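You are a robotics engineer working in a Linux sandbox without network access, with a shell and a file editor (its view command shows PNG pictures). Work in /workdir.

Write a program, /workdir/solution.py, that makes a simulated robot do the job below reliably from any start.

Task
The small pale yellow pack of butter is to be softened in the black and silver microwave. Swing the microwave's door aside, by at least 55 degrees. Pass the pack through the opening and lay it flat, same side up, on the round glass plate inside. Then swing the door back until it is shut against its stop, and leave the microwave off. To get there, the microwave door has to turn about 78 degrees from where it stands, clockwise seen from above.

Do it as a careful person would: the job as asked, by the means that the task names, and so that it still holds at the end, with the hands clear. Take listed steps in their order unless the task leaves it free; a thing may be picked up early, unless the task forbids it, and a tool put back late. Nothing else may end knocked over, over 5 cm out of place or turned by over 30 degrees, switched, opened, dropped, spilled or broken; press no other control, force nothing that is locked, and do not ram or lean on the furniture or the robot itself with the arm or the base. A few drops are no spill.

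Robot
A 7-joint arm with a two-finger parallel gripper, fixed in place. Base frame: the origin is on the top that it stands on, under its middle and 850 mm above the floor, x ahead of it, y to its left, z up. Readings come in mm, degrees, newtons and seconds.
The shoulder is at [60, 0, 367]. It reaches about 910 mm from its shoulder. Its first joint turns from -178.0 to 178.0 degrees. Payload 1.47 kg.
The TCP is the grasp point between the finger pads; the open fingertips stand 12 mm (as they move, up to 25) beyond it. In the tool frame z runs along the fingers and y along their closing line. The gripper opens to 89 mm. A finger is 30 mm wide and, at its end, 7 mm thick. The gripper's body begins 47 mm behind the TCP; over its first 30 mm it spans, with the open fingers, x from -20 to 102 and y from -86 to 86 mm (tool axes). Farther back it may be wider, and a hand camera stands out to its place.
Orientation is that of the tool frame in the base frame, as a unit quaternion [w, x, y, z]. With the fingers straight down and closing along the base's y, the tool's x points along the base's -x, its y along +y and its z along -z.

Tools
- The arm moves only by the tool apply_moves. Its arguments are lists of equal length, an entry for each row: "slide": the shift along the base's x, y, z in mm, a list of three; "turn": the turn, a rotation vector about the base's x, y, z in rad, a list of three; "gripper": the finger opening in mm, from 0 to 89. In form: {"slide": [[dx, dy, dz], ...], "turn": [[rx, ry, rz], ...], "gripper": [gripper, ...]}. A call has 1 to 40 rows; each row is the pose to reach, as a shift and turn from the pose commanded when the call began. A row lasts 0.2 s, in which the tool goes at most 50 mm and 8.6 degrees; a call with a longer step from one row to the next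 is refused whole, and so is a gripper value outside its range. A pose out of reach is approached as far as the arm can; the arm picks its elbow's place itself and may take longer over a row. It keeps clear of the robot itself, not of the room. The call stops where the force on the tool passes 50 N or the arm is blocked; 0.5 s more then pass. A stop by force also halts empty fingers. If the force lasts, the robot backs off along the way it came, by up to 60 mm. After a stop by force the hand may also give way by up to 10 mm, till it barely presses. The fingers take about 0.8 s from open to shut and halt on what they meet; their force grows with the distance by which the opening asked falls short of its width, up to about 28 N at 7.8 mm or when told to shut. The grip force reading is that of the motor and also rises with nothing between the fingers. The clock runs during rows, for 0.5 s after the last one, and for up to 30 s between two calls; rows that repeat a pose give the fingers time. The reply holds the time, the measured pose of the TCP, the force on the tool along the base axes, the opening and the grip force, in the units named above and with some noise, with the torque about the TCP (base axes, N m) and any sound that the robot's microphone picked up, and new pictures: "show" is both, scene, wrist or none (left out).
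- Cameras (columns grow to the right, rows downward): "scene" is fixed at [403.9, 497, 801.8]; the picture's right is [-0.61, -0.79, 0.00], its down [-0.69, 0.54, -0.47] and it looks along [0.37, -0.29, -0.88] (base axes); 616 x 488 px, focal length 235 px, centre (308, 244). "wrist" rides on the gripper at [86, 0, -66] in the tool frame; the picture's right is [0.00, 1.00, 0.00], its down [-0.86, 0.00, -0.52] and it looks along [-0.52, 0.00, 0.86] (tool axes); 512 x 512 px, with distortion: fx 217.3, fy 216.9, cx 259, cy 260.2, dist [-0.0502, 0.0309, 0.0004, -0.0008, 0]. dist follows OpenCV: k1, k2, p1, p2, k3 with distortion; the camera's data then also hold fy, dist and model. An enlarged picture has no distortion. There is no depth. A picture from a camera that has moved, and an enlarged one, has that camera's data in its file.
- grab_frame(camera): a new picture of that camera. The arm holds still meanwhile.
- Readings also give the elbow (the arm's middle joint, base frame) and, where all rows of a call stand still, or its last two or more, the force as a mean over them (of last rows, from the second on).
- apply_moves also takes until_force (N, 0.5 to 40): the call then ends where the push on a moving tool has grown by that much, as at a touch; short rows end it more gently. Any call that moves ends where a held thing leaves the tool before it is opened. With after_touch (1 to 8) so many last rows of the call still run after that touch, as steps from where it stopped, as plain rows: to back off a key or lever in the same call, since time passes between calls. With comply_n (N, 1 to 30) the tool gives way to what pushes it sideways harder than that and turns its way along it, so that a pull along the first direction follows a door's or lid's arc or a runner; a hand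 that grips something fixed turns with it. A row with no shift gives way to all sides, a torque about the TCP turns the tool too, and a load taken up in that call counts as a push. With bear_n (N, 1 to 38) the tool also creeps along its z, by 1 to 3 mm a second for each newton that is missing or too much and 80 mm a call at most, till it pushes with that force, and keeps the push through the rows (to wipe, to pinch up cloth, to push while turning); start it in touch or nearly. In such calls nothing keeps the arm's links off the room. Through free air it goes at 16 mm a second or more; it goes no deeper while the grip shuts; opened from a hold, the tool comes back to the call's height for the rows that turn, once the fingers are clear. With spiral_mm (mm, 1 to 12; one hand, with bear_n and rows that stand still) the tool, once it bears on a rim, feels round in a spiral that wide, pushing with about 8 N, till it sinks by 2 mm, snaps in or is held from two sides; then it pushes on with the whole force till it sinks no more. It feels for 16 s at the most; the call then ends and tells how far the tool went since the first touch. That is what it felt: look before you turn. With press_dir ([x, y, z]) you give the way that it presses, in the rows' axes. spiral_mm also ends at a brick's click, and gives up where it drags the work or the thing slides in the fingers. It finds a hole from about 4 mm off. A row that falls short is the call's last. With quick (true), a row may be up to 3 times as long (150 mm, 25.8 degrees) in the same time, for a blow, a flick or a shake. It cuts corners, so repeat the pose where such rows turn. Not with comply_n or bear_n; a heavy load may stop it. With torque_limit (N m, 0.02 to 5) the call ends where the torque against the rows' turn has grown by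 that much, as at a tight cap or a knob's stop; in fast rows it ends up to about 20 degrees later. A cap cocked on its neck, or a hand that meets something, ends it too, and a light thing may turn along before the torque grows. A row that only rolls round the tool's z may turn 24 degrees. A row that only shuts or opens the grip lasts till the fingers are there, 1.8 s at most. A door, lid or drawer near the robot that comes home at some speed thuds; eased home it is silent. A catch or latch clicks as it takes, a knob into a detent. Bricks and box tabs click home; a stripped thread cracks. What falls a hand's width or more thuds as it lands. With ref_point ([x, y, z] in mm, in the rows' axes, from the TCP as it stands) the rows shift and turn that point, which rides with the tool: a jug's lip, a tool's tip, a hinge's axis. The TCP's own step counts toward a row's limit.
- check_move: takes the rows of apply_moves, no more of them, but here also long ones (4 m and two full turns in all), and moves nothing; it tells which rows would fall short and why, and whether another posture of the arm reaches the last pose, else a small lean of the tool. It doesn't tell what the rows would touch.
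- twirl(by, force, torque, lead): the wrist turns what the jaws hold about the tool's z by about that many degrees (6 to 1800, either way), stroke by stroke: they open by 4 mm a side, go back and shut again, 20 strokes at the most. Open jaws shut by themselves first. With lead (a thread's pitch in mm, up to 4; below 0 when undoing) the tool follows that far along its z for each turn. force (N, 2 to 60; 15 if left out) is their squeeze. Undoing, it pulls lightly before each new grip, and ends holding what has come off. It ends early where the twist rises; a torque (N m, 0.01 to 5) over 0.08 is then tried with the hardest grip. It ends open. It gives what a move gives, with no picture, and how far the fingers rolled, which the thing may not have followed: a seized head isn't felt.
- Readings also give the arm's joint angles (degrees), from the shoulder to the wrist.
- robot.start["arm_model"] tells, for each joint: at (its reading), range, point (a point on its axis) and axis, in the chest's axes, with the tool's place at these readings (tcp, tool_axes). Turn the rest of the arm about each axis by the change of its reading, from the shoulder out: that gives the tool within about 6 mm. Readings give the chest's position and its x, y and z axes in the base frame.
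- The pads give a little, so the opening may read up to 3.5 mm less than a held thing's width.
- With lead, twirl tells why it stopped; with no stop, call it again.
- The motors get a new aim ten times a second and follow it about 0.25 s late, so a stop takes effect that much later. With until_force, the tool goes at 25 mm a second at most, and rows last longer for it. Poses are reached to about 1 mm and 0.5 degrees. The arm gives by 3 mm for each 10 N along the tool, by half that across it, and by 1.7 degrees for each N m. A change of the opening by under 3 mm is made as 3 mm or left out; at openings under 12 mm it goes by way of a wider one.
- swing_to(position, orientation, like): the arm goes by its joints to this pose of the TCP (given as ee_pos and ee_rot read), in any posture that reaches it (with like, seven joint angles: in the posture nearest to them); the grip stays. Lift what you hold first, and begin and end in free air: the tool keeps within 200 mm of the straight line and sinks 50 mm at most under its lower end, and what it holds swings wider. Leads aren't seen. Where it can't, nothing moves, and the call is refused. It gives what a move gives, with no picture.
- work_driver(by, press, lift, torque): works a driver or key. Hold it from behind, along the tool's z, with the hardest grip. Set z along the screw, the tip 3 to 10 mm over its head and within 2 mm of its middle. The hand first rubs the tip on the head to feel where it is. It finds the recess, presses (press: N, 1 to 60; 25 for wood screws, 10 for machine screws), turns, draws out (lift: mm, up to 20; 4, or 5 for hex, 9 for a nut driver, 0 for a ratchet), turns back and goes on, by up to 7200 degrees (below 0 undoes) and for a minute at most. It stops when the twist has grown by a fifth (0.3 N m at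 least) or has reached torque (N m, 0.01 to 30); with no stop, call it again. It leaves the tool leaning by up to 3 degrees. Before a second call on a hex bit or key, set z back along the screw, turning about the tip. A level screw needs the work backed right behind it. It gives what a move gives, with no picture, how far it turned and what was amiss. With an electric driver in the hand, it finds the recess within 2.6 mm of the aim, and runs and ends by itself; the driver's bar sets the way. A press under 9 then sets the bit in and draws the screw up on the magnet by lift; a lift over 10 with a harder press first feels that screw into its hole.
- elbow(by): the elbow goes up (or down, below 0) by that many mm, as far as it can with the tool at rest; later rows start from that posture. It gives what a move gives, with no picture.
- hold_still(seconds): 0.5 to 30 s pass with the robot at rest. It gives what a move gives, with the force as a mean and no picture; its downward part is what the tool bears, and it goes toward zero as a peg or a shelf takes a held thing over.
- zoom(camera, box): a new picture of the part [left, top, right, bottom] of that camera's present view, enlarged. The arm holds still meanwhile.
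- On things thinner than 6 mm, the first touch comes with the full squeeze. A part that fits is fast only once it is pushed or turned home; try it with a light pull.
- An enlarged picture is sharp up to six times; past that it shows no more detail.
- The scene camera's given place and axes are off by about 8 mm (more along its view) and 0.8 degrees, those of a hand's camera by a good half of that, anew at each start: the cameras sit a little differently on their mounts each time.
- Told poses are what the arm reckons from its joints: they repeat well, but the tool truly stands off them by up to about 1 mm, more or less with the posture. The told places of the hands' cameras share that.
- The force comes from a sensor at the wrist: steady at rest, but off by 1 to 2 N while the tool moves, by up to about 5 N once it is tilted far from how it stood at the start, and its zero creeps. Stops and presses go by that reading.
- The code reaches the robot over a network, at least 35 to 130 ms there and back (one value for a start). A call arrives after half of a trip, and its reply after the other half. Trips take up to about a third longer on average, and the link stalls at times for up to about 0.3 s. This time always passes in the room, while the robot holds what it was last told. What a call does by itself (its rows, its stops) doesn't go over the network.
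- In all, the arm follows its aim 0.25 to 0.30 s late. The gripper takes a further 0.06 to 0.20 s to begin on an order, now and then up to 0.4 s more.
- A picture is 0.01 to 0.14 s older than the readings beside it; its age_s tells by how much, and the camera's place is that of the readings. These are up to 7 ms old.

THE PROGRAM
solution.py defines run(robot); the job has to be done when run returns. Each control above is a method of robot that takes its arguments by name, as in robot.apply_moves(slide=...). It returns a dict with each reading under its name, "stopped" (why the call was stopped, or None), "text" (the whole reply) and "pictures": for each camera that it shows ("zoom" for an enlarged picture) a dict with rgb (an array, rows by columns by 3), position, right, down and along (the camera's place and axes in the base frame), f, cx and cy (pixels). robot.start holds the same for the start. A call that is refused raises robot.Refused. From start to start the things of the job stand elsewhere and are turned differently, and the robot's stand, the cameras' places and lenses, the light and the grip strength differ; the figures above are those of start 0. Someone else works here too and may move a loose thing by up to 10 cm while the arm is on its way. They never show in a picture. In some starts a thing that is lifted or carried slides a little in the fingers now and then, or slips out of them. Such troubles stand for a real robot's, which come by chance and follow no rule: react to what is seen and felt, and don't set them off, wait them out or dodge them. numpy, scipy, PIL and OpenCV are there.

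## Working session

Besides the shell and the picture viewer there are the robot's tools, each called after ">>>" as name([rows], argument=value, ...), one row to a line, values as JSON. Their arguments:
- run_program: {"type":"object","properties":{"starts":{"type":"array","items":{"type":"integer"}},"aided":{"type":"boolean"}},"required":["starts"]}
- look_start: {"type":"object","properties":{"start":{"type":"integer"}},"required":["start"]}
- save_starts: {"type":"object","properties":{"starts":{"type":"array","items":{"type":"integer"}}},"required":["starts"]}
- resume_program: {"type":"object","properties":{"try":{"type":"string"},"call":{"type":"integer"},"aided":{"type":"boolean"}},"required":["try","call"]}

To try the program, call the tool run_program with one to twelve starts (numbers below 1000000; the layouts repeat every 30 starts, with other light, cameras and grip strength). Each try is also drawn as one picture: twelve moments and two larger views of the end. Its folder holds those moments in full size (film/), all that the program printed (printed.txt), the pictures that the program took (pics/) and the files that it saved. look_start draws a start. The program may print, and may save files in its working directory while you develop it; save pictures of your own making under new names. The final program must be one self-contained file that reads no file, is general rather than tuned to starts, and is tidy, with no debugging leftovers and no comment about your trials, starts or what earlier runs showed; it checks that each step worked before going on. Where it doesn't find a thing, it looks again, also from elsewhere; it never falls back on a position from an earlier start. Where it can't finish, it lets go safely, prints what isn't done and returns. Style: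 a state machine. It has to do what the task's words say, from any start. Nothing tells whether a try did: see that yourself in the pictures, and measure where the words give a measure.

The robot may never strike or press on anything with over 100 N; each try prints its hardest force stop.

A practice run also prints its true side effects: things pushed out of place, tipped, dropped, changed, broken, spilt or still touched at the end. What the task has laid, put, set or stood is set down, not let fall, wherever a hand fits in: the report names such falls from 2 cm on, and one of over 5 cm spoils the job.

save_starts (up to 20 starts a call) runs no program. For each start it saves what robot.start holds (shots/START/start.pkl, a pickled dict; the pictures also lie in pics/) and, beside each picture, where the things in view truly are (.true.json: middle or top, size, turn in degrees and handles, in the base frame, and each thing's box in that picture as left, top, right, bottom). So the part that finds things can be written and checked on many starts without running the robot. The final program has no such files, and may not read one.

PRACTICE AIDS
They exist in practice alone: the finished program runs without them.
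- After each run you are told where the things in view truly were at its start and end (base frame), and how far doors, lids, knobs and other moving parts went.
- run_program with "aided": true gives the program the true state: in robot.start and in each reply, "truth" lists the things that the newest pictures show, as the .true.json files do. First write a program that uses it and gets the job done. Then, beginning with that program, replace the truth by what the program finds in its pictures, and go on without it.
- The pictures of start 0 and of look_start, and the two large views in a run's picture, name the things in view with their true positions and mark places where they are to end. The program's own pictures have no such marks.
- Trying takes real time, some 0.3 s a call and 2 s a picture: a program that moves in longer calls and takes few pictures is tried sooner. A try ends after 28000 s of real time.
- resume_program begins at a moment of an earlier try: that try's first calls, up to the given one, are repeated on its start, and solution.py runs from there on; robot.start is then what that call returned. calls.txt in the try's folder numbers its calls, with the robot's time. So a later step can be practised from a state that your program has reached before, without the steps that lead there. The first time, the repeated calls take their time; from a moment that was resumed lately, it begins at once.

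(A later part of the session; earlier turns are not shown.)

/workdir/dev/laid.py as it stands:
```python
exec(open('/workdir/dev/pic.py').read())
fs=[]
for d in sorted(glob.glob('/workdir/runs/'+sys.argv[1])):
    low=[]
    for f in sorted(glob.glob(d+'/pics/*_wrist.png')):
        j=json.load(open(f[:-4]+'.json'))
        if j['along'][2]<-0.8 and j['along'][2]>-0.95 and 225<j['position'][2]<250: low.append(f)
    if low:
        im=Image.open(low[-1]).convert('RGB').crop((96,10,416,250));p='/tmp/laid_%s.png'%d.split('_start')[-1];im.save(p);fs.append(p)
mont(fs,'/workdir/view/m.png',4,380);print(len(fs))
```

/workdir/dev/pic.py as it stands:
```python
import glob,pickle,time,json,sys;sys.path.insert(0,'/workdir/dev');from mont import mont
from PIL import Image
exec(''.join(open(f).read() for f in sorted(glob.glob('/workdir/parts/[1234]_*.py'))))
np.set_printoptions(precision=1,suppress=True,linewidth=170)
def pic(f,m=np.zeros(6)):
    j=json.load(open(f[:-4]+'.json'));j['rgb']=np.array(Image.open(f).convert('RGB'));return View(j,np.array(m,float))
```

View /workdir/view/m.png

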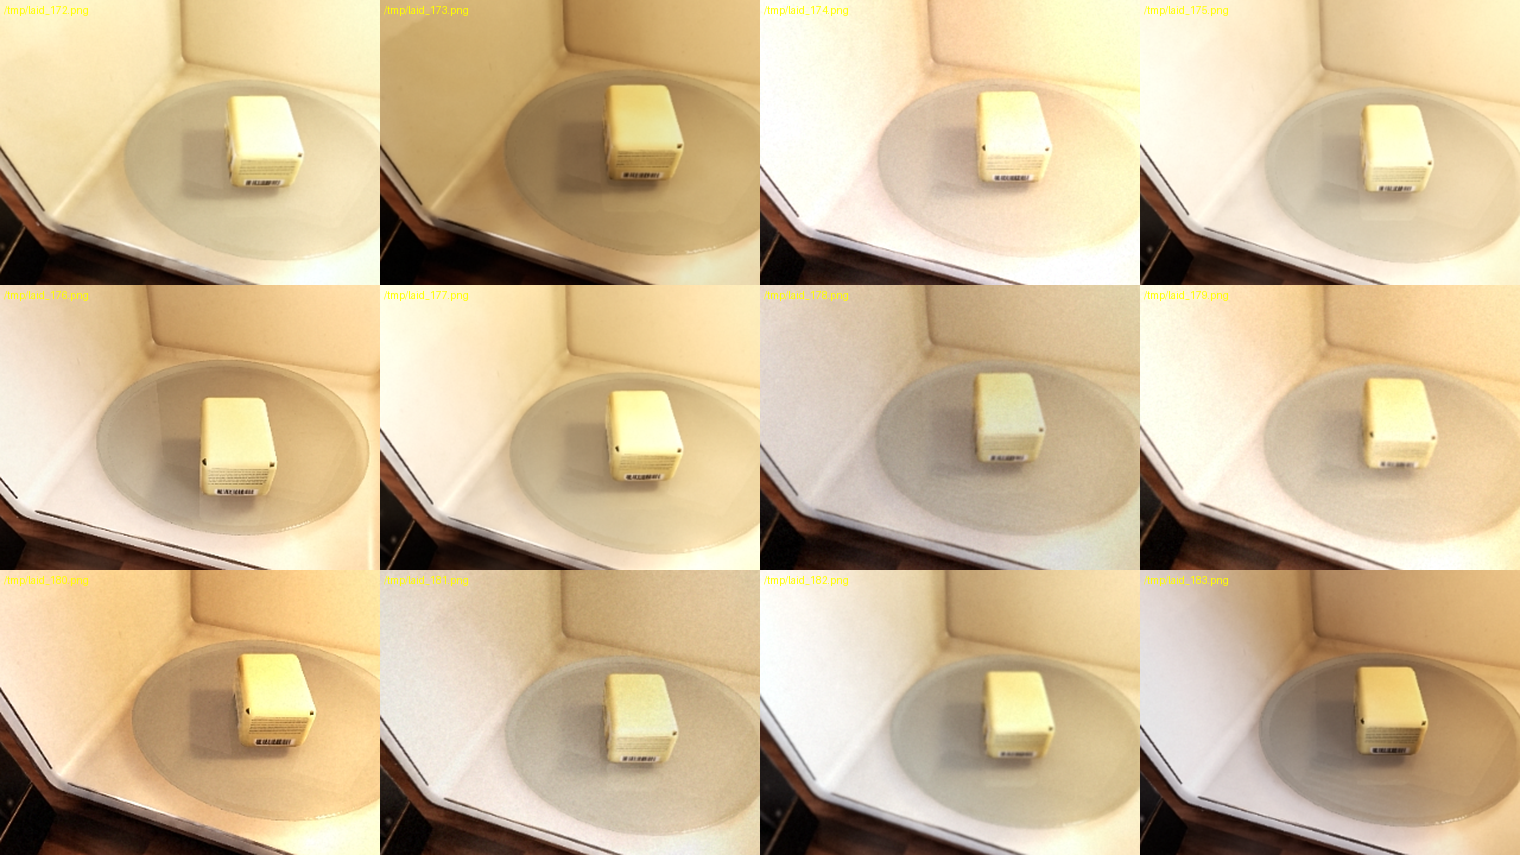

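>>> run_program(starts=[184,185,186,187,188,189,190,191,192,193,194,195])

```text
start 184: the program ran to its end; ended at 139 s after 67 calls; force stops 0; side effects: none; picture: runs/035_start184/film.png
truly, at the start (base frame, mm): microwave door middle [406.0, -668.0, 151.0], turned to 0.0 degrees (shut 0.0, open 100.0); butter pack middle [57.0, -286.0, 20.0], turned 33.0 degrees
truly, at the end (base frame, mm): microwave door middle [406.0, -668.0, 151.0], turned to 0.0 degrees (shut 0.0, open 100.0); microwave time dial middle [162.0, -643.0, 157.0], turned to -0.0 degrees (shut 0.0, open 330.0); microwave stop button middle [184.0, -652.0, 49.0], slid to -0.0 (shut 0.0, open 2.0); microwave start button middle [140.0, -652.0, 49.0], slid to -0.0 (shut 0.0, open 2.0)
truly, parts that move: microwave door turns from 0 (shut) to 100 (open) degrees: 0 at the start, 0 to 77.9 on the way, 0 at the end; microwave time dial turns from 0 (shut) to 330 (open) degrees: -0 at the start, -0 to -0 on the way, -0 at the end; microwave stop button slides from 0 (shut) to 2 (open) mm: -0 at the start, -0 to -0 on the way, -0 at the end; microwave start button slides from 0 (shut) to 2 (open) mm: -0 at the start, -0 to -0 on the way, -0 at the end; microwave turntable turns from 0 (shut) to 90 (open) degrees: 0 at the start, -0.2 to 0 on the way, -0.2 at the end; rice cooker heat dial turns from 210 (shut) to 0 (open) degrees: 210 at the start, 210 to 210 on the way, 210 at the end; sandwich press plate turns from 0 (shut) to 100 (open) degrees: -0 at the start, -0 to -0 on the way, -0 at the end; sandwich press switch turns from -7 (shut) to 7 (open) degrees: -7 at the start, -7 to -7 on the way, -7 at the end

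start 185: the program ran to its end; ended at 128 s after 67 calls; force stops 0; side effects: none; picture: runs/035_start185/film.png
truly, at the start (base frame, mm): microwave door middle [668.0, 406.0, 151.0], turned to 0.0 degrees (shut 0.0, open 100.0); butter pack middle [495.0, 50.0, 20.0], turned -143.0 degrees; microwave time dial middle [643.0, 162.0, 157.0], turned to -0.0 degrees (shut 0.0, open 330.0); microwave stop button middle [652.0, 184.0, 49.0], slid to -0.0 (shut 0.0, open 2.0); microwave start button middle [652.0, 140.0, 49.0], slid to -0.0 (shut 0.0, open 2.0)
truly, at the end (base frame, mm): microwave door middle [668.0, 406.0, 151.0], turned to 0.0 degrees (shut 0.0, open 100.0); microwave time dial middle [643.0, 162.0, 157.0], turned to -0.0 degrees (shut 0.0, open 330.0); microwave stop button middle [652.0, 184.0, 49.0], slid to -0.0 (shut 0.0, open 2.0); microwave start button middle [652.0, 140.0, 49.0], slid to -0.0 (shut 0.0, open 2.0)
truly, parts that move: microwave door turns from 0 (shut) to 100 (open) degrees: 0 at the start, 0 to 78 on the way, 0 at the end; microwave time dial turns from 0 (shut) to 330 (open) degrees: -0 at the start, -0 to -0 on the way, -0 at the end; microwave stop button slides from 0 (shut) to 2 (open) mm: -0 at the start, -0 to -0 on the way, -0 at the end; microwave start button slides from 0 (shut) to 2 (open) mm: -0 at the start, -0 to -0 on the way, -0 at the end; microwave turntable turns from 0 (shut) to 90 (open) degrees: 0 at the start, -0.1 to 0 on the way, -0.1 at the end; odds unit top drawer slides from 0 (shut) to 410 (open) mm: 0 at the start, 0 to 0 on the way, 0 at the end; rice cooker heat dial turns from 210 (shut) to 0 (open) degrees: 210 at the start, 210 to 210 on the way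, 210 at the end; sandwich press plate turns from 0 (shut) to 100 (open) degrees: -0 at the start, -0 to -0 on the way, -0 at the end

start 186: the program ran to its end; ended at 238 s after 125 calls; force stops 0; side effects: none; picture: runs/035_start186/film.png
truly, at the start (base frame, mm): microwave door middle [668.0, 406.0, 151.0], turned to 0.0 degrees (shut 0.0, open 100.0); butter pack middle [384.0, -46.0, 20.0], turned 45.0 degrees; microwave time dial middle [643.0, 162.0, 157.0], turned to -0.0 degrees (shut 0.0, open 330.0); rice cooker lid middle [829.0, -229.0, 215.0], turned -135.0 degrees; sandwich press plate middle [320.0, -233.0, 93.0], turned to -0.0 degrees (shut 0.0, open 100.0); rice cooker heat dial middle [737.0, -137.0, 52.0], turned to 210.0 degrees (shut 210.0, open 0.0); microwave start button middle [652.0, 140.0, 49.0], slid to -0.0 (shut 0.0, open 2.0); microwave stop button middle [652.0, 184.0, 49.0], slid to -0.0 (shut 0.0, open 2.0); sandwich press middle [320.0, -256.0, 34.0], turned -180.0 degrees
truly, at the end (base frame, mm): microwave door middle [668.0, 406.0, 151.0], turned to 0.0 degrees (shut 0.0, open 100.0); butter pack middle [834.0, 401.0, 72.0], turned 22.0 degrees; microwave time dial middle [643.0, 162.0, 157.0], turned to -0.0 degrees (shut 0.0, open 330.0); microwave stop button middle [652.0, 184.0, 49.0], slid to -0.0 (shut 0.0, open 2.0); microwave start button middle [652.0, 140.0, 49.0], slid to -0.0 (shut 0.0, open 2.0)
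truly, parts that move: microwave door turns from 0 (shut) to 100 (open) degrees: 0 at the start, 0 to 78.2 on the way, 0 at the end; microwave time dial turns from 0 (shut) to 330 (open) degrees: -0 at the start, -0 to -0 on the way, -0 at the end; sandwich press plate turns from 0 (shut) to 100 (open) degrees: -0 at the start, -0 to -0 on the way, -0 at the end; rice cooker heat dial turns from 210 (shut) to 0 (open) degrees: 210 at the start, 210 to 210 on the way, 210 at the end; microwave start button slides from 0 (shut) to 2 (open) mm: -0 at the start, -0 to -0 on the way, -0 at the end; microwave stop button slides from 0 (shut) to 2 (open) mm: -0 at the start, -0 to -0 on the way, -0 at the end; microwave turntable turns from 0 (shut) to 90 (open) degrees: 0 at the start, -0.1 to 0 on the way, -0.1 at the end; odds unit top drawer slides from 0 (shut) to 410 (open) mm: 0 at the start, 0 to 0 on the way, 0 at the end
lay_pack: stopped in row 2: the held thing left the tool; the commanded pose is now the measured one
lay_pack: stopped in row 5: the held thing left the tool; the commanded pose is now the measured one
lay_pack: stopped in row 7: the held thing left the tool; the commanded pose is now the measured one
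lay_pack: stopped in row 3: the force on the tool changed by as much as was asked; the commanded pose now lies on the row's line, as far along as the tool got

start 187: the program ran to its end; ended at 187 s after 86 calls; force stops 0; side effects: none; picture: runs/035_start187/film.png
truly, at the start (base frame, mm): microwave door middle [406.0, -668.0, 151.0], turned to 0.0 degrees (shut 0.0, open 100.0); butter pack middle [11.0, -342.0, 20.0], turned 51.0 degrees
truly, at the end (base frame, mm): microwave door middle [406.0, -668.0, 151.0], turned to 0.0 degrees (shut 0.0, open 100.0); microwave time dial middle [162.0, -643.0, 157.0], turned to -0.0 degrees (shut 0.0, open 330.0); microwave stop button middle [184.0, -652.0, 49.0], slid to -0.0 (shut 0.0, open 2.0); microwave start button middle [140.0, -652.0, 49.0], slid to -0.0 (shut 0.0, open 2.0)
truly, parts that move: microwave door turns from 0 (shut) to 100 (open) degrees: 0 at the start, 0 to 77.9 on the way, 0 at the end; microwave time dial turns from 0 (shut) to 330 (open) degrees: -0 at the start, -0 to -0 on the way, -0 at the end; microwave stop button slides from 0 (shut) to 2 (open) mm: -0 at the start, -0 to -0 on the way, -0 at the end; microwave start button slides from 0 (shut) to 2 (open) mm: -0 at the start, -0 to -0 on the way, -0 at the end; microwave turntable turns from 0 (shut) to 90 (open) degrees: 0 at the start, 0 to 0 on the way, 0 at the end; rice cooker heat dial turns from 210 (shut) to 0 (open) degrees: 210 at the start, 210 to 210 on the way, 210 at the end; sandwich press plate turns from 0 (shut) to 100 (open) degrees: -0 at the start, -0 to -0 on the way, -0 at the end; sandwich press switch turns from -7 (shut) to 7 (open) degrees: -7 at the start, -7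 to -7 on the way, -7 at the end

start 188: the program ran to its end; ended at 137 s after 68 calls; force stops 0; side effects: none; picture: runs/035_start188/film.png
truly, at the start (base frame, mm): microwave door middle [795.0, -221.0, 151.0], turned to 0.0 degrees (shut 0.0, open 100.0); butter pack middle [344.0, -362.0, 20.0], turned 37.0 degrees; microwave plate top [916.0, -354.0, 52.0], turned -135.0 degrees; sandwich press plate middle [97.0, -426.0, 93.0], turned to -0.0 degrees (shut 0.0, open 100.0); sandwich press middle [81.0, -443.0, 34.0], turned 135.0 degrees; sandwich press switch middle [100.0, -268.0, 28.0], turned to -7.0 degrees (shut -7.0, open 7.0); microwave time dial middle [604.0, -376.0, 157.0], turned to -0.0 degrees (shut 0.0, open 330.0); sandwich press plug middle [63.0, -743.0, 170.0], turned 135.0 degrees; rice cooker heat dial middle [459.0, -654.0, 52.0], turned to 210.0 degrees (shut 210.0, open 0.0); microwave start button middle [595.0, -398.0, 49.0], slid to -0.0 (shut 0.0, open 2.0)
truly, at the end (base frame, mm): microwave door middle [795.0, -221.0, 151.0], turned to 0.0 degrees (shut 0.0, open 100.0); microwave time dial middle [604.0, -376.0, 157.0], turned to -0.0 degrees (shut 0.0, open 330.0); microwave stop button middle [626.0, -367.0, 49.0], slid to -0.0 (shut 0.0, open 2.0); microwave start button middle [595.0, -398.0, 49.0], slid to -0.0 (shut 0.0, open 2.0)
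truly, parts that move: microwave door turns from 0 (shut) to 100 (open) degrees: 0 at the start, 0 to 77.4 on the way, 0 at the end; sandwich press plate turns from 0 (shut) to 100 (open) degrees: -0 at the start, -0 to -0 on the way, -0 at the end; sandwich press switch turns from -7 (shut) to 7 (open) degrees: -7 at the start, -7 to -7 on the way, -7 at the end; microwave time dial turns from 0 (shut) to 330 (open) degrees: -0 at the start, -0 to -0 on the way, -0 at the end; rice cooker heat dial turns from 210 (shut) to 0 (open) degrees: 210 at the start, 210 to 210 on the way, 210 at the end; microwave start button slides from 0 (shut) to 2 (open) mm: -0 at the start, -0 to -0 on the way, -0 at the end; microwave stop button slides from 0 (shut) to 2 (open) mm: -0 at the start, -0 to -0 on the way, -0 at the end; microwave turntable turns from 0 (shut) to 90 (open) degrees: 0 at the start, 0 to 0 on the way, 0 at the end

start 189: the program ran to its end; ended at 134 s after 67 calls; force stops 0; side effects: none; picture: runs/035_start189/film.png
truly, at the start (base frame, mm): microwave door middle [718.0, 406.0, 151.0], turned to 0.0 degrees (shut 0.0, open 100.0); butter pack middle [425.0, -9.0, 20.0], turned 80.0 degrees
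truly, at the end (base frame, mm): microwave door middle [718.0, 406.0, 151.0], turned to 0.0 degrees (shut 0.0, open 100.0); butter pack middle [843.0, 380.0, 72.0], turned 20.0 degrees; microwave time dial middle [693.0, 162.0, 157.0], turned to -0.0 degrees (shut 0.0, open 330.0); microwave stop button middle [702.0, 184.0, 49.0], slid to -0.0 (shut 0.0, open 2.0); microwave start button middle [702.0, 140.0, 49.0], slid to -0.0 (shut 0.0, open 2.0)
truly, parts that move: microwave door turns from 0 (shut) to 100 (open) degrees: 0 at the start, 0 to 78.1 on the way, 0 at the end; microwave time dial turns from 0 (shut) to 330 (open) degrees: -0 at the start, -0 to -0 on the way, -0 at the end; microwave stop button slides from 0 (shut) to 2 (open) mm: -0 at the start, -0 to -0 on the way, -0 at the end; microwave start button slides from 0 (shut) to 2 (open) mm: -0 at the start, -0 to -0 on the way, -0 at the end; microwave turntable turns from 0 (shut) to 90 (open) degrees: 0 at the start, -0.1 to 0 on the way, -0.1 at the end; odds unit top drawer slides from 0 (shut) to 410 (open) mm: 0 at the start, 0 to 0 on the way, 0 at the end; rice cooker heat dial turns from 210 (shut) to 0 (open) degrees: 210 at the start, 210 to 210 on the way, 210 at the end; sandwich press plate turns from 0 (shut) to 100 (open) degrees: -0 at the start, -0 to -0 on the way, -0 at the end

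start 190: the program ran to its end; ended at 172 s after 89 calls; force stops 0; side effects: none; picture: runs/035_start190/film.png
truly, at the start (base frame, mm): microwave door middle [718.0, 406.0, 151.0], turned to 0.0 degrees (shut 0.0, open 100.0); butter pack middle [571.0, -5.0, 20.0], turned 42.0 degrees; microwave time dial middle [693.0, 162.0, 157.0], turned to -0.0 degrees (shut 0.0, open 330.0); sandwich press plate middle [370.0, -233.0, 93.0], turned to -0.0 degrees (shut 0.0, open 100.0); sandwich press switch middle [260.0, -119.0, 28.0], turned to -7.0 degrees (shut -7.0, open 7.0); microwave start button middle [702.0, 140.0, 49.0], slid to -0.0 (shut 0.0, open 2.0); microwave stop button middle [702.0, 184.0, 49.0], slid to -0.0 (shut 0.0, open 2.0)
truly, at the end (base frame, mm): microwave door middle [718.0, 406.0, 151.0], turned to 0.0 degrees (shut 0.0, open 100.0); butter pack middle [843.0, 381.0, 72.0], turned 20.0 degrees; microwave time dial middle [693.0, 162.0, 157.0], turned to -0.0 degrees (shut 0.0, open 330.0); microwave stop button middle [702.0, 184.0, 49.0], slid to -0.0 (shut 0.0, open 2.0); microwave start button middle [702.0, 140.0, 49.0], slid to -0.0 (shut 0.0, open 2.0)
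truly, parts that move: microwave door turns from 0 (shut) to 100 (open) degrees: 0 at the start, 0 to 78.4 on the way, 0 at the end; microwave time dial turns from 0 (shut) to 330 (open) degrees: -0 at the start, -0 to -0 on the way, -0 at the end; sandwich press plate turns from 0 (shut) to 100 (open) degrees: -0 at the start, -0 to -0 on the way, -0 at the end; sandwich press switch turns from -7 (shut) to 7 (open) degrees: -7 at the start, -7 to -7 on the way, -7 at the end; microwave start button slides from 0 (shut) to 2 (open) mm: -0 at the start, -0 to -0 on the way, -0 at the end; microwave stop button slides from 0 (shut) to 2 (open) mm: -0 at the start, -0 to -0 on the way, -0 at the end; microwave turntable turns from 0 (shut) to 90 (open) degrees: 0 at the start, 0 to 0 on the way, 0 at the end; odds unit top drawer slides from 0 (shut) to 410 (open) mm: 0 at the start, 0 to 0 on the way, 0 at the end
stage_pack: stopped in row 17: the held thing left the tool; the commanded pose is now the measured one

start 191: the program ran to its end; ended at 141 s after 67 calls; force stops 0; side effects: none; picture: runs/035_start191/film.png
truly, at the start (base frame, mm): microwave door middle [668.0, 406.0, 151.0], turned to 0.0 degrees (shut 0.0, open 100.0); butter pack middle [395.0, 57.0, 20.0], turned 150.0 degrees; microwave time dial middle [643.0, 162.0, 157.0], turned to -0.0 degrees (shut 0.0, open 330.0); microwave stop button middle [652.0, 184.0, 49.0], slid to -0.0 (shut 0.0, open 2.0); microwave start button middle [652.0, 140.0, 49.0], slid to -0.0 (shut 0.0, open 2.0)
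truly, at the end (base frame, mm): microwave door middle [668.0, 406.0, 151.0], turned to 0.0 degrees (shut 0.0, open 100.0); butter pack middle [831.0, 400.0, 72.0], turned 22.0 degrees; microwave time dial middle [643.0, 162.0, 157.0], turned to -0.0 degrees (shut 0.0, open 330.0); microwave stop button middle [652.0, 184.0, 49.0], slid to -0.0 (shut 0.0, open 2.0); microwave start button middle [652.0, 140.0, 49.0], slid to -0.0 (shut 0.0, open 2.0)
truly, parts that move: microwave door turns from 0 (shut) to 100 (open) degrees: 0 at the start, 0 to 78.3 on the way, 0 at the end; microwave time dial turns from 0 (shut) to 330 (open) degrees: -0 at the start, -0 to -0 on the way, -0 at the end; microwave stop button slides from 0 (shut) to 2 (open) mm: -0 at the start, -0 to -0 on the way, -0 at the end; microwave start button slides from 0 (shut) to 2 (open) mm: -0 at the start, -0 to -0 on the way, -0 at the end; microwave turntable turns from 0 (shut) to 90 (open) degrees: 0 at the start, 0 to 0 on the way, -0 at the end; odds unit top drawer slides from 0 (shut) to 410 (open) mm: 0 at the start, 0 to 0 on the way, 0 at the end; rice cooker heat dial turns from 210 (shut) to 0 (open) degrees: 210 at the start, 210 to 210 on the way, 210 at the end; sandwich press plate turns from 0 (shut) to 100 (open) degrees: -0 at the start, -0 to -0 on the way, -0 at the end

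start 192: the program ran to its end; ended at 149 s after 77 calls; force stops 0; side effects: none; picture: runs/035_start192/film.png
truly, at the start (base frame, mm): microwave door middle [668.0, 406.0, 151.0], turned to 0.0 degrees (shut 0.0, open 100.0); butter pack middle [378.0, 59.0, 20.0], turned -22.0 degrees; microwave time dial middle [643.0, 162.0, 157.0], turned to -0.0 degrees (shut 0.0, open 330.0); microwave stop button middle [652.0, 184.0, 49.0], slid to -0.0 (shut 0.0, open 2.0); microwave start button middle [652.0, 140.0, 49.0], slid to -0.0 (shut 0.0, open 2.0)
truly, at the end (base frame, mm): microwave door middle [668.0, 406.0, 151.0], turned to 0.0 degrees (shut 0.0, open 100.0); butter pack middle [832.0, 401.0, 72.0], turned 21.0 degrees; microwave time dial middle [643.0, 162.0, 157.0], turned to -0.0 degrees (shut 0.0, open 330.0); microwave stop button middle [652.0, 184.0, 49.0], slid to -0.0 (shut 0.0, open 2.0); microwave start button middle [652.0, 140.0, 49.0], slid to -0.0 (shut 0.0, open 2.0)
truly, parts that move: microwave door turns from 0 (shut) to 100 (open) degrees: 0 at the start, 0 to 77.7 on the way, 0 at the end; microwave time dial turns from 0 (shut) to 330 (open) degrees: -0 at the start, -0 to -0 on the way, -0 at the end; microwave stop button slides from 0 (shut) to 2 (open) mm: -0 at the start, -0 to -0 on the way, -0 at the end; microwave start button slides from 0 (shut) to 2 (open) mm: -0 at the start, -0 to -0 on the way, -0 at the end; microwave turntable turns from 0 (shut) to 90 (open) degrees: 0 at the start, -0.2 to 0 on the way, -0.2 at the end; odds unit top drawer slides from 0 (shut) to 410 (open) mm: 0 at the start, 0 to 0 on the way, 0 at the end; rice cooker heat dial turns from 210 (shut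) to 0 (open) degrees: 210 at the start, 210 to 210 on the way, 210 at the end; sandwich press plate turns from 0 (shut) to 100 (open) degrees: -0 at the start, -0 to -0 on the way, -0 at the end
lay_pack: stopped in row 7: the held thing left the tool; the commanded pose is now the measured one

start 193: the program ran to its end; ended at 132 s after 67 calls; force stops 0; side effects: none; picture: runs/035_start193/film.png
truly, at the start (base frame, mm): microwave door middle [668.0, 406.0, 151.0], turned to 0.0 degrees (shut 0.0, open 100.0); butter pack middle [417.0, 81.0, 20.0], turned 75.0 degrees
truly, at the end (base frame, mm): microwave door middle [668.0, 406.0, 151.0], turned to 0.0 degrees (shut 0.0, open 100.0); microwave time dial middle [643.0, 162.0, 157.0], turned to -0.0 degrees (shut 0.0, open 330.0); microwave stop button middle [652.0, 184.0, 49.0], slid to -0.0 (shut 0.0, open 2.0); microwave start button middle [652.0, 140.0, 49.0], slid to -0.0 (shut 0.0, open 2.0)
truly, parts that move: microwave door turns from 0 (shut) to 100 (open) degrees: 0 at the start, 0 to 78 on the way, 0 at the end; microwave time dial turns from 0 (shut) to 330 (open) degrees: -0 at the start, -0 to -0 on the way, -0 at the end; microwave stop button slides from 0 (shut) to 2 (open) mm: -0 at the start, -0 to -0 on the way, -0 at the end; microwave start button slides from 0 (shut) to 2 (open) mm: -0 at the start, -0 to -0 on the way, -0 at the end; microwave turntable turns from 0 (shut) to 90 (open) degrees: 0 at the start, -0.1 to 0 on the way, -0.1 at the end; odds unit top drawer slides from 0 (shut) to 410 (open) mm: 0 at the start, 0 to 0 on the way, 0 at the end; rice cooker heat dial turns from 210 (shut) to 0 (open) degrees: 210 at the start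, 210 to 210 on the way, 210 at the end; sandwich press plate turns from 0 (shut) to 100 (open) degrees: -0 at the start, -0 to -0 on the way, -0 at the end

start 194: the program ran to its end; ended at 168 s after 83 calls; force stops 0; side effects: none; picture: runs/035_start194/film.png
truly, at the start (base frame, mm): microwave door middle [668.0, 406.0, 151.0], turned to 0.0 degrees (shut 0.0, open 100.0); butter pack middle [407.0, 17.0, 20.0], turned 176.0 degrees; microwave plate top [848.0, 398.0, 52.0], turned -90.0 degrees; microwave time dial middle [643.0, 162.0, 157.0], turned to -0.0 degrees (shut 0.0, open 330.0); sandwich press plate middle [320.0, -233.0, 93.0], turned to -0.0 degrees (shut 0.0, open 100.0); microwave start button middle [652.0, 140.0, 49.0], slid to -0.0 (shut 0.0, open 2.0); sandwich press middle [320.0, -256.0, 34.0], turned -180.0 degrees; microwave stop button middle [652.0, 184.0, 49.0], slid to -0.0 (shut 0.0, open 2.0); sandwich press switch middle [210.0, -119.0, 28.0], turned to -7.0 degrees (shut -7.0, open 7.0); rice cooker heat dial middle [737.0, -137.0, 52.0], turned to 210.0 degrees (shut 210.0, open 0.0); rice cooker lid middle [829.0, -229.0, 215.0], turned -135.0 degrees
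truly, at the end (base frame, mm): microwave door middle [668.0, 406.0, 151.0], turned to 0.0 degrees (shut 0.0, open 100.0); butter pack middle [834.0, 400.0, 72.0], turned -159.0 degrees; microwave time dial middle [643.0, 162.0, 157.0], turned to -0.0 degrees (shut 0.0, open 330.0); microwave stop button middle [652.0, 184.0, 49.0], slid to -0.0 (shut 0.0, open 2.0); microwave start button middle [652.0, 140.0, 49.0], slid to -0.0 (shut 0.0, open 2.0)
truly, parts that move: microwave door turns from 0 (shut) to 100 (open) degrees: 0 at the start, 0 to 77.8 on the way, 0 at the end; microwave time dial turns from 0 (shut) to 330 (open) degrees: -0 at the start, -0 to -0 on the way, -0 at the end; sandwich press plate turns from 0 (shut) to 100 (open) degrees: -0 at the start, -0 to -0 on the way, -0 at the end; microwave start button slides from 0 (shut) to 2 (open) mm: -0 at the start, -0 to -0 on the way, -0 at the end; microwave stop button slides from 0 (shut) to 2 (open) mm: -0 at the start, -0 to -0 on the way, -0 at the end; sandwich press switch turns from -7 (shut) to 7 (open) degrees: -7 at the start, -7 to -7 on the way, -7 at the end; rice cooker heat dial turns from 210 (shut) to 0 (open) degrees: 210 at the start, 210 to 210 on the way, 210 at the end; microwave turntable turns from 0 (shut) to 90 (open) degrees: 0 at the start, 0 to 0 on the way, 0 at the end

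start 195: the program ran to its end; ended at 150 s after 76 calls; force stops 0; side effects: none; picture: runs/035_start195/film.png
truly, at the start (base frame, mm): microwave door middle [760.0, -185.0, 151.0], turned to 0.0 degrees (shut 0.0, open 100.0); butter pack middle [340.0, -421.0, 20.0], turned -58.0 degrees; microwave plate top [881.0, -319.0, 52.0], turned -135.0 degrees
truly, at the end (base frame, mm): microwave door middle [760.0, -185.0, 151.0], turned to 0.0 degrees (shut 0.0, open 100.0); butter pack middle [874.0, -306.0, 72.0], turned -27.0 degrees; microwave time dial middle [569.0, -340.0, 157.0], turned to -0.0 degrees (shut 0.0, open 330.0); microwave stop button middle [591.0, -331.0, 49.0], slid to -0.0 (shut 0.0, open 2.0); microwave start button middle [559.0, -362.0, 49.0], slid to -0.0 (shut 0.0, open 2.0)
truly, parts that move: microwave door turns from 0 (shut) to 100 (open) degrees: 0 at the start, 0 to 77.7 on the way, 0 at the end; microwave time dial turns from 0 (shut) to 330 (open) degrees: -0 at the start, -0 to -0 on the way, -0 at the end; microwave stop button slides from 0 (shut) to 2 (open) mm: -0 at the start, -0 to -0 on the way, -0 at the end; microwave start button slides from 0 (shut) to 2 (open) mm: -0 at the start, -0 to -0 on the way, -0 at the end; microwave turntable turns from 0 (shut) to 90 (open) degrees: 0 at the start, 0 to 0 on the way, -0 at the end; odds unit top drawer slides from 0 (shut) to 410 (open) mm: 0 at the start, 0 to 0 on the way, 0 at the end; rice cooker heat dial turns from 210 (shut) to 0 (open) degrees: 210 at the start, 210 to 210 on the way, 210 at the end; sandwich press plate turns from 0 (shut) to 100 (open) degrees: -0 at the start, -0 to -0 on the way, -0 at the end
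lay_pack: stopped in row 6: the held thing left the tool; the commanded pose is now the measured one
```

```bash
cd /workdir && python3 dev/laid.py '035*'; md5sum solution.py; cat /tmp/final.md5; grep -c "left the tool" runs/03[45]*/printed.txt | grep -v ":0"; grep -l "Not done" runs/03[45]*/printed.txt; head -c 600 runs/035_start186/calls.txt; echo; grep -n -i "stopped" runs/035_start186/calls.txt | cut -c1-220 | head
```

```text
12
bb2963dc1c97e835a411a32aecc2dfeb  solution.py
bb2963dc1c97e835a411a32aecc2dfeb  solution.py
runs/034_start175/printed.txt:1
runs/035_start186/printed.txt:3
runs/035_start190/printed.txt:1
runs/035_start192/printed.txt:1
runs/035_start195/printed.txt:1
1 1.0 s apply_moves
2 1.1 s grab_frame
3 3.1 s swing_to
4 3.2 s grab_frame
5 4.2 s apply_moves
6 4.3 s grab_frame
7 5.7 s apply_moves
8 5.7 s grab_frame
9 9.8 s swing_to
10 9.8 s grab_frame
11 11.5 s apply_moves
12 11.6 s grab_frame
13 15.9 s apply_moves
14 17.3 s apply_moves
15 19.7 s apply_moves
16 22.4 s apply_moves
17 25.4 s apply_moves
18 28.4 s apply_moves
19 29.6 s apply_moves
20 30.9 s apply_moves
21 34.7 s apply_moves
22 35.8 s swing_to
23 35.9 s grab_frame
24 37.7 s apply_moves
25 39.4 s swing_to
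26 39.5 s grab_frame
27 40.6 s swing_to
28 40.6 s grab_frame
29 41.8 s swing_to
30 41.9 
```

View /workdir/view/m.png

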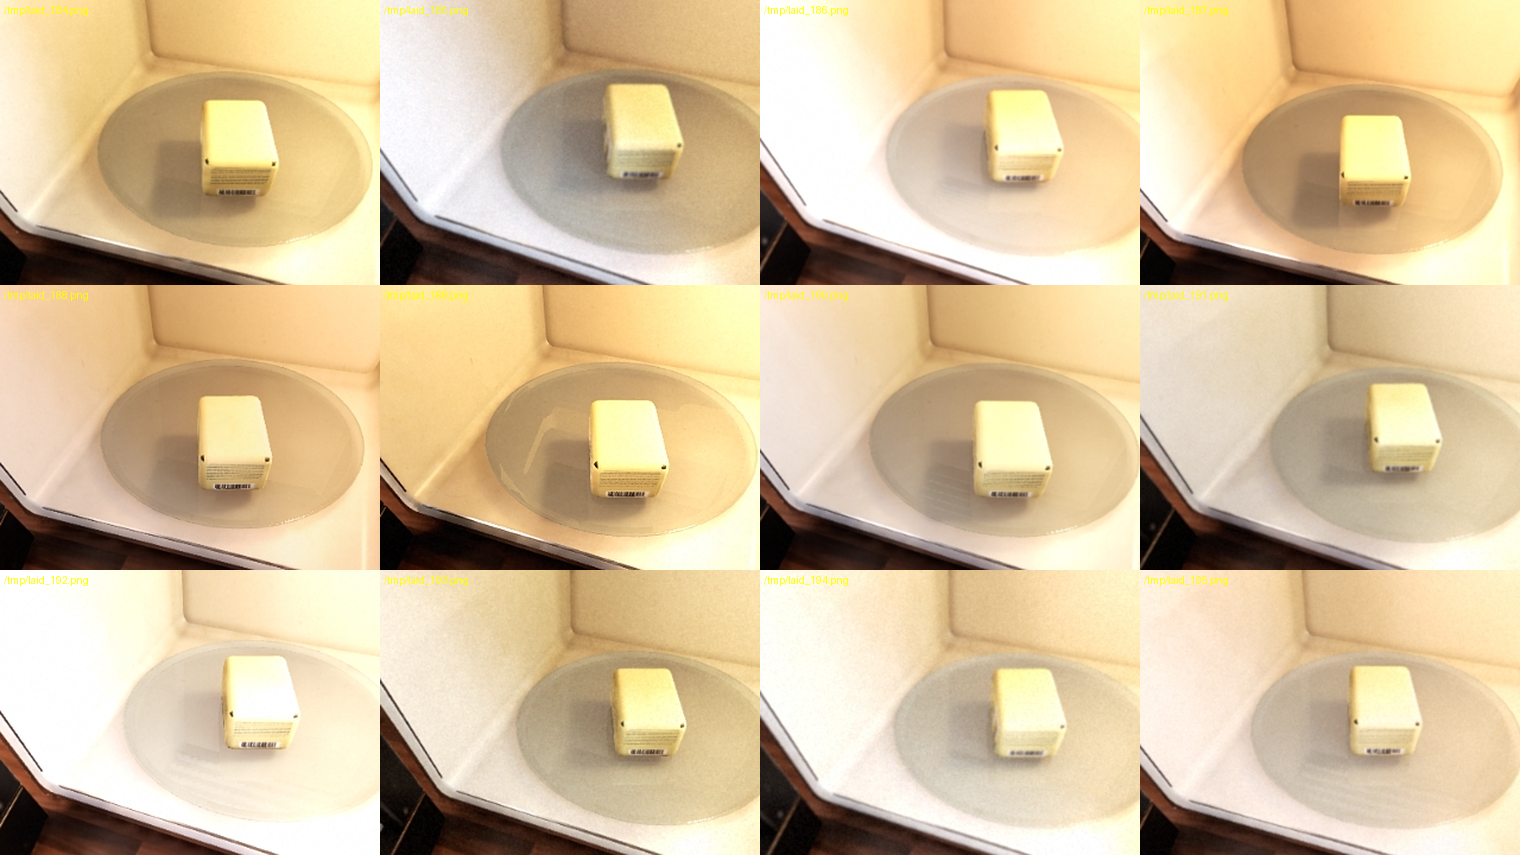

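View /workdir/runs/035_start186/film.png

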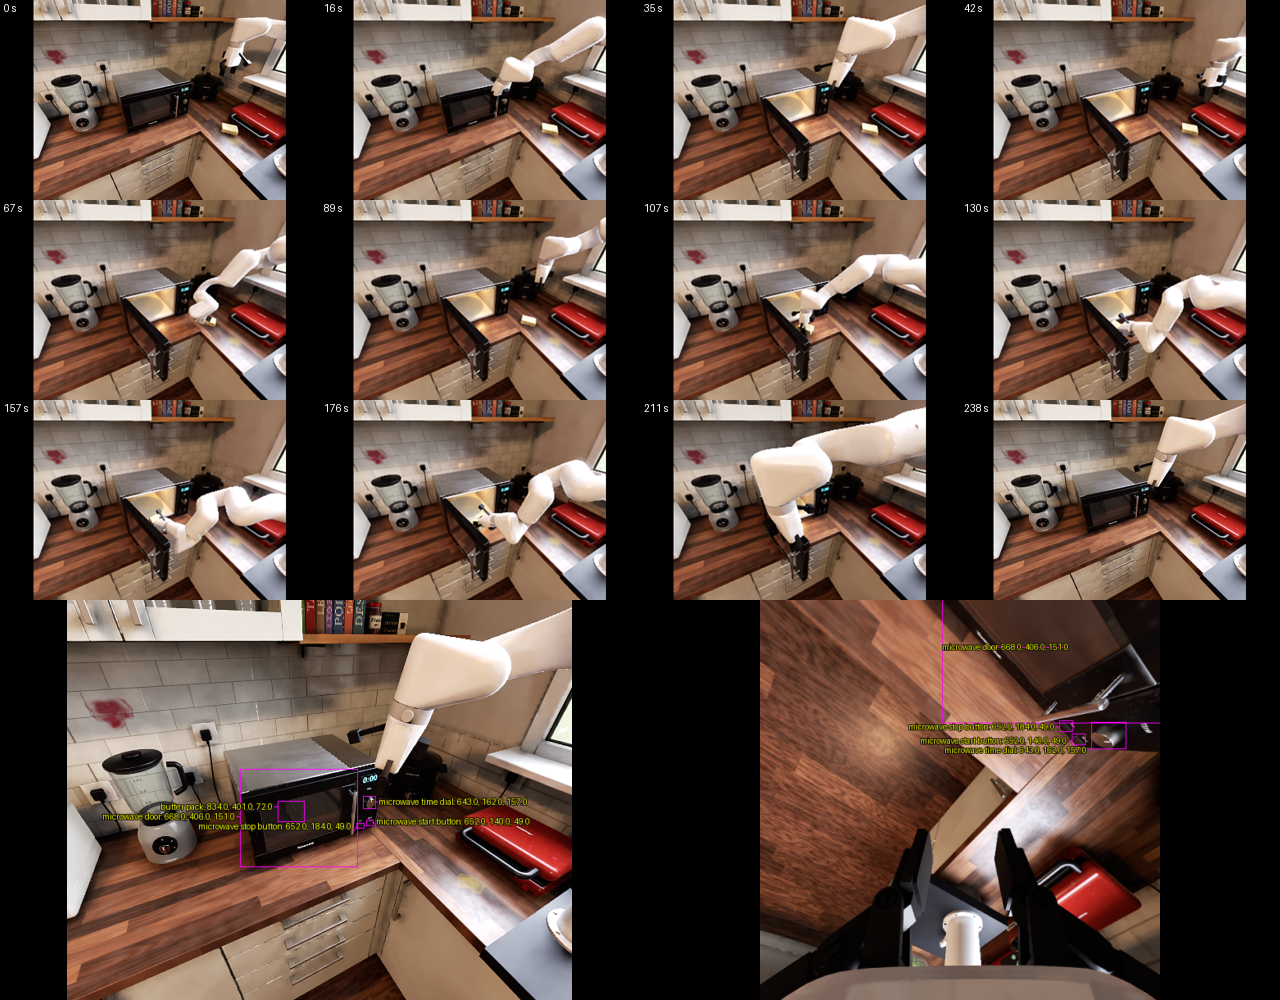

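```bash
cd /workdir && md5sum solution.py && python3 -m py_compile solution.py && echo compiles && wc -l solution.py && grep -nE "open\(|pickle|truth|imwrite|\.save\(|np\.load" solution.py; echo "grep exit: $?"
```

```text
bb2963dc1c97e835a411a32aecc2dfeb  solution.py
compiles
1099 solution.py
grep exit: 1
```

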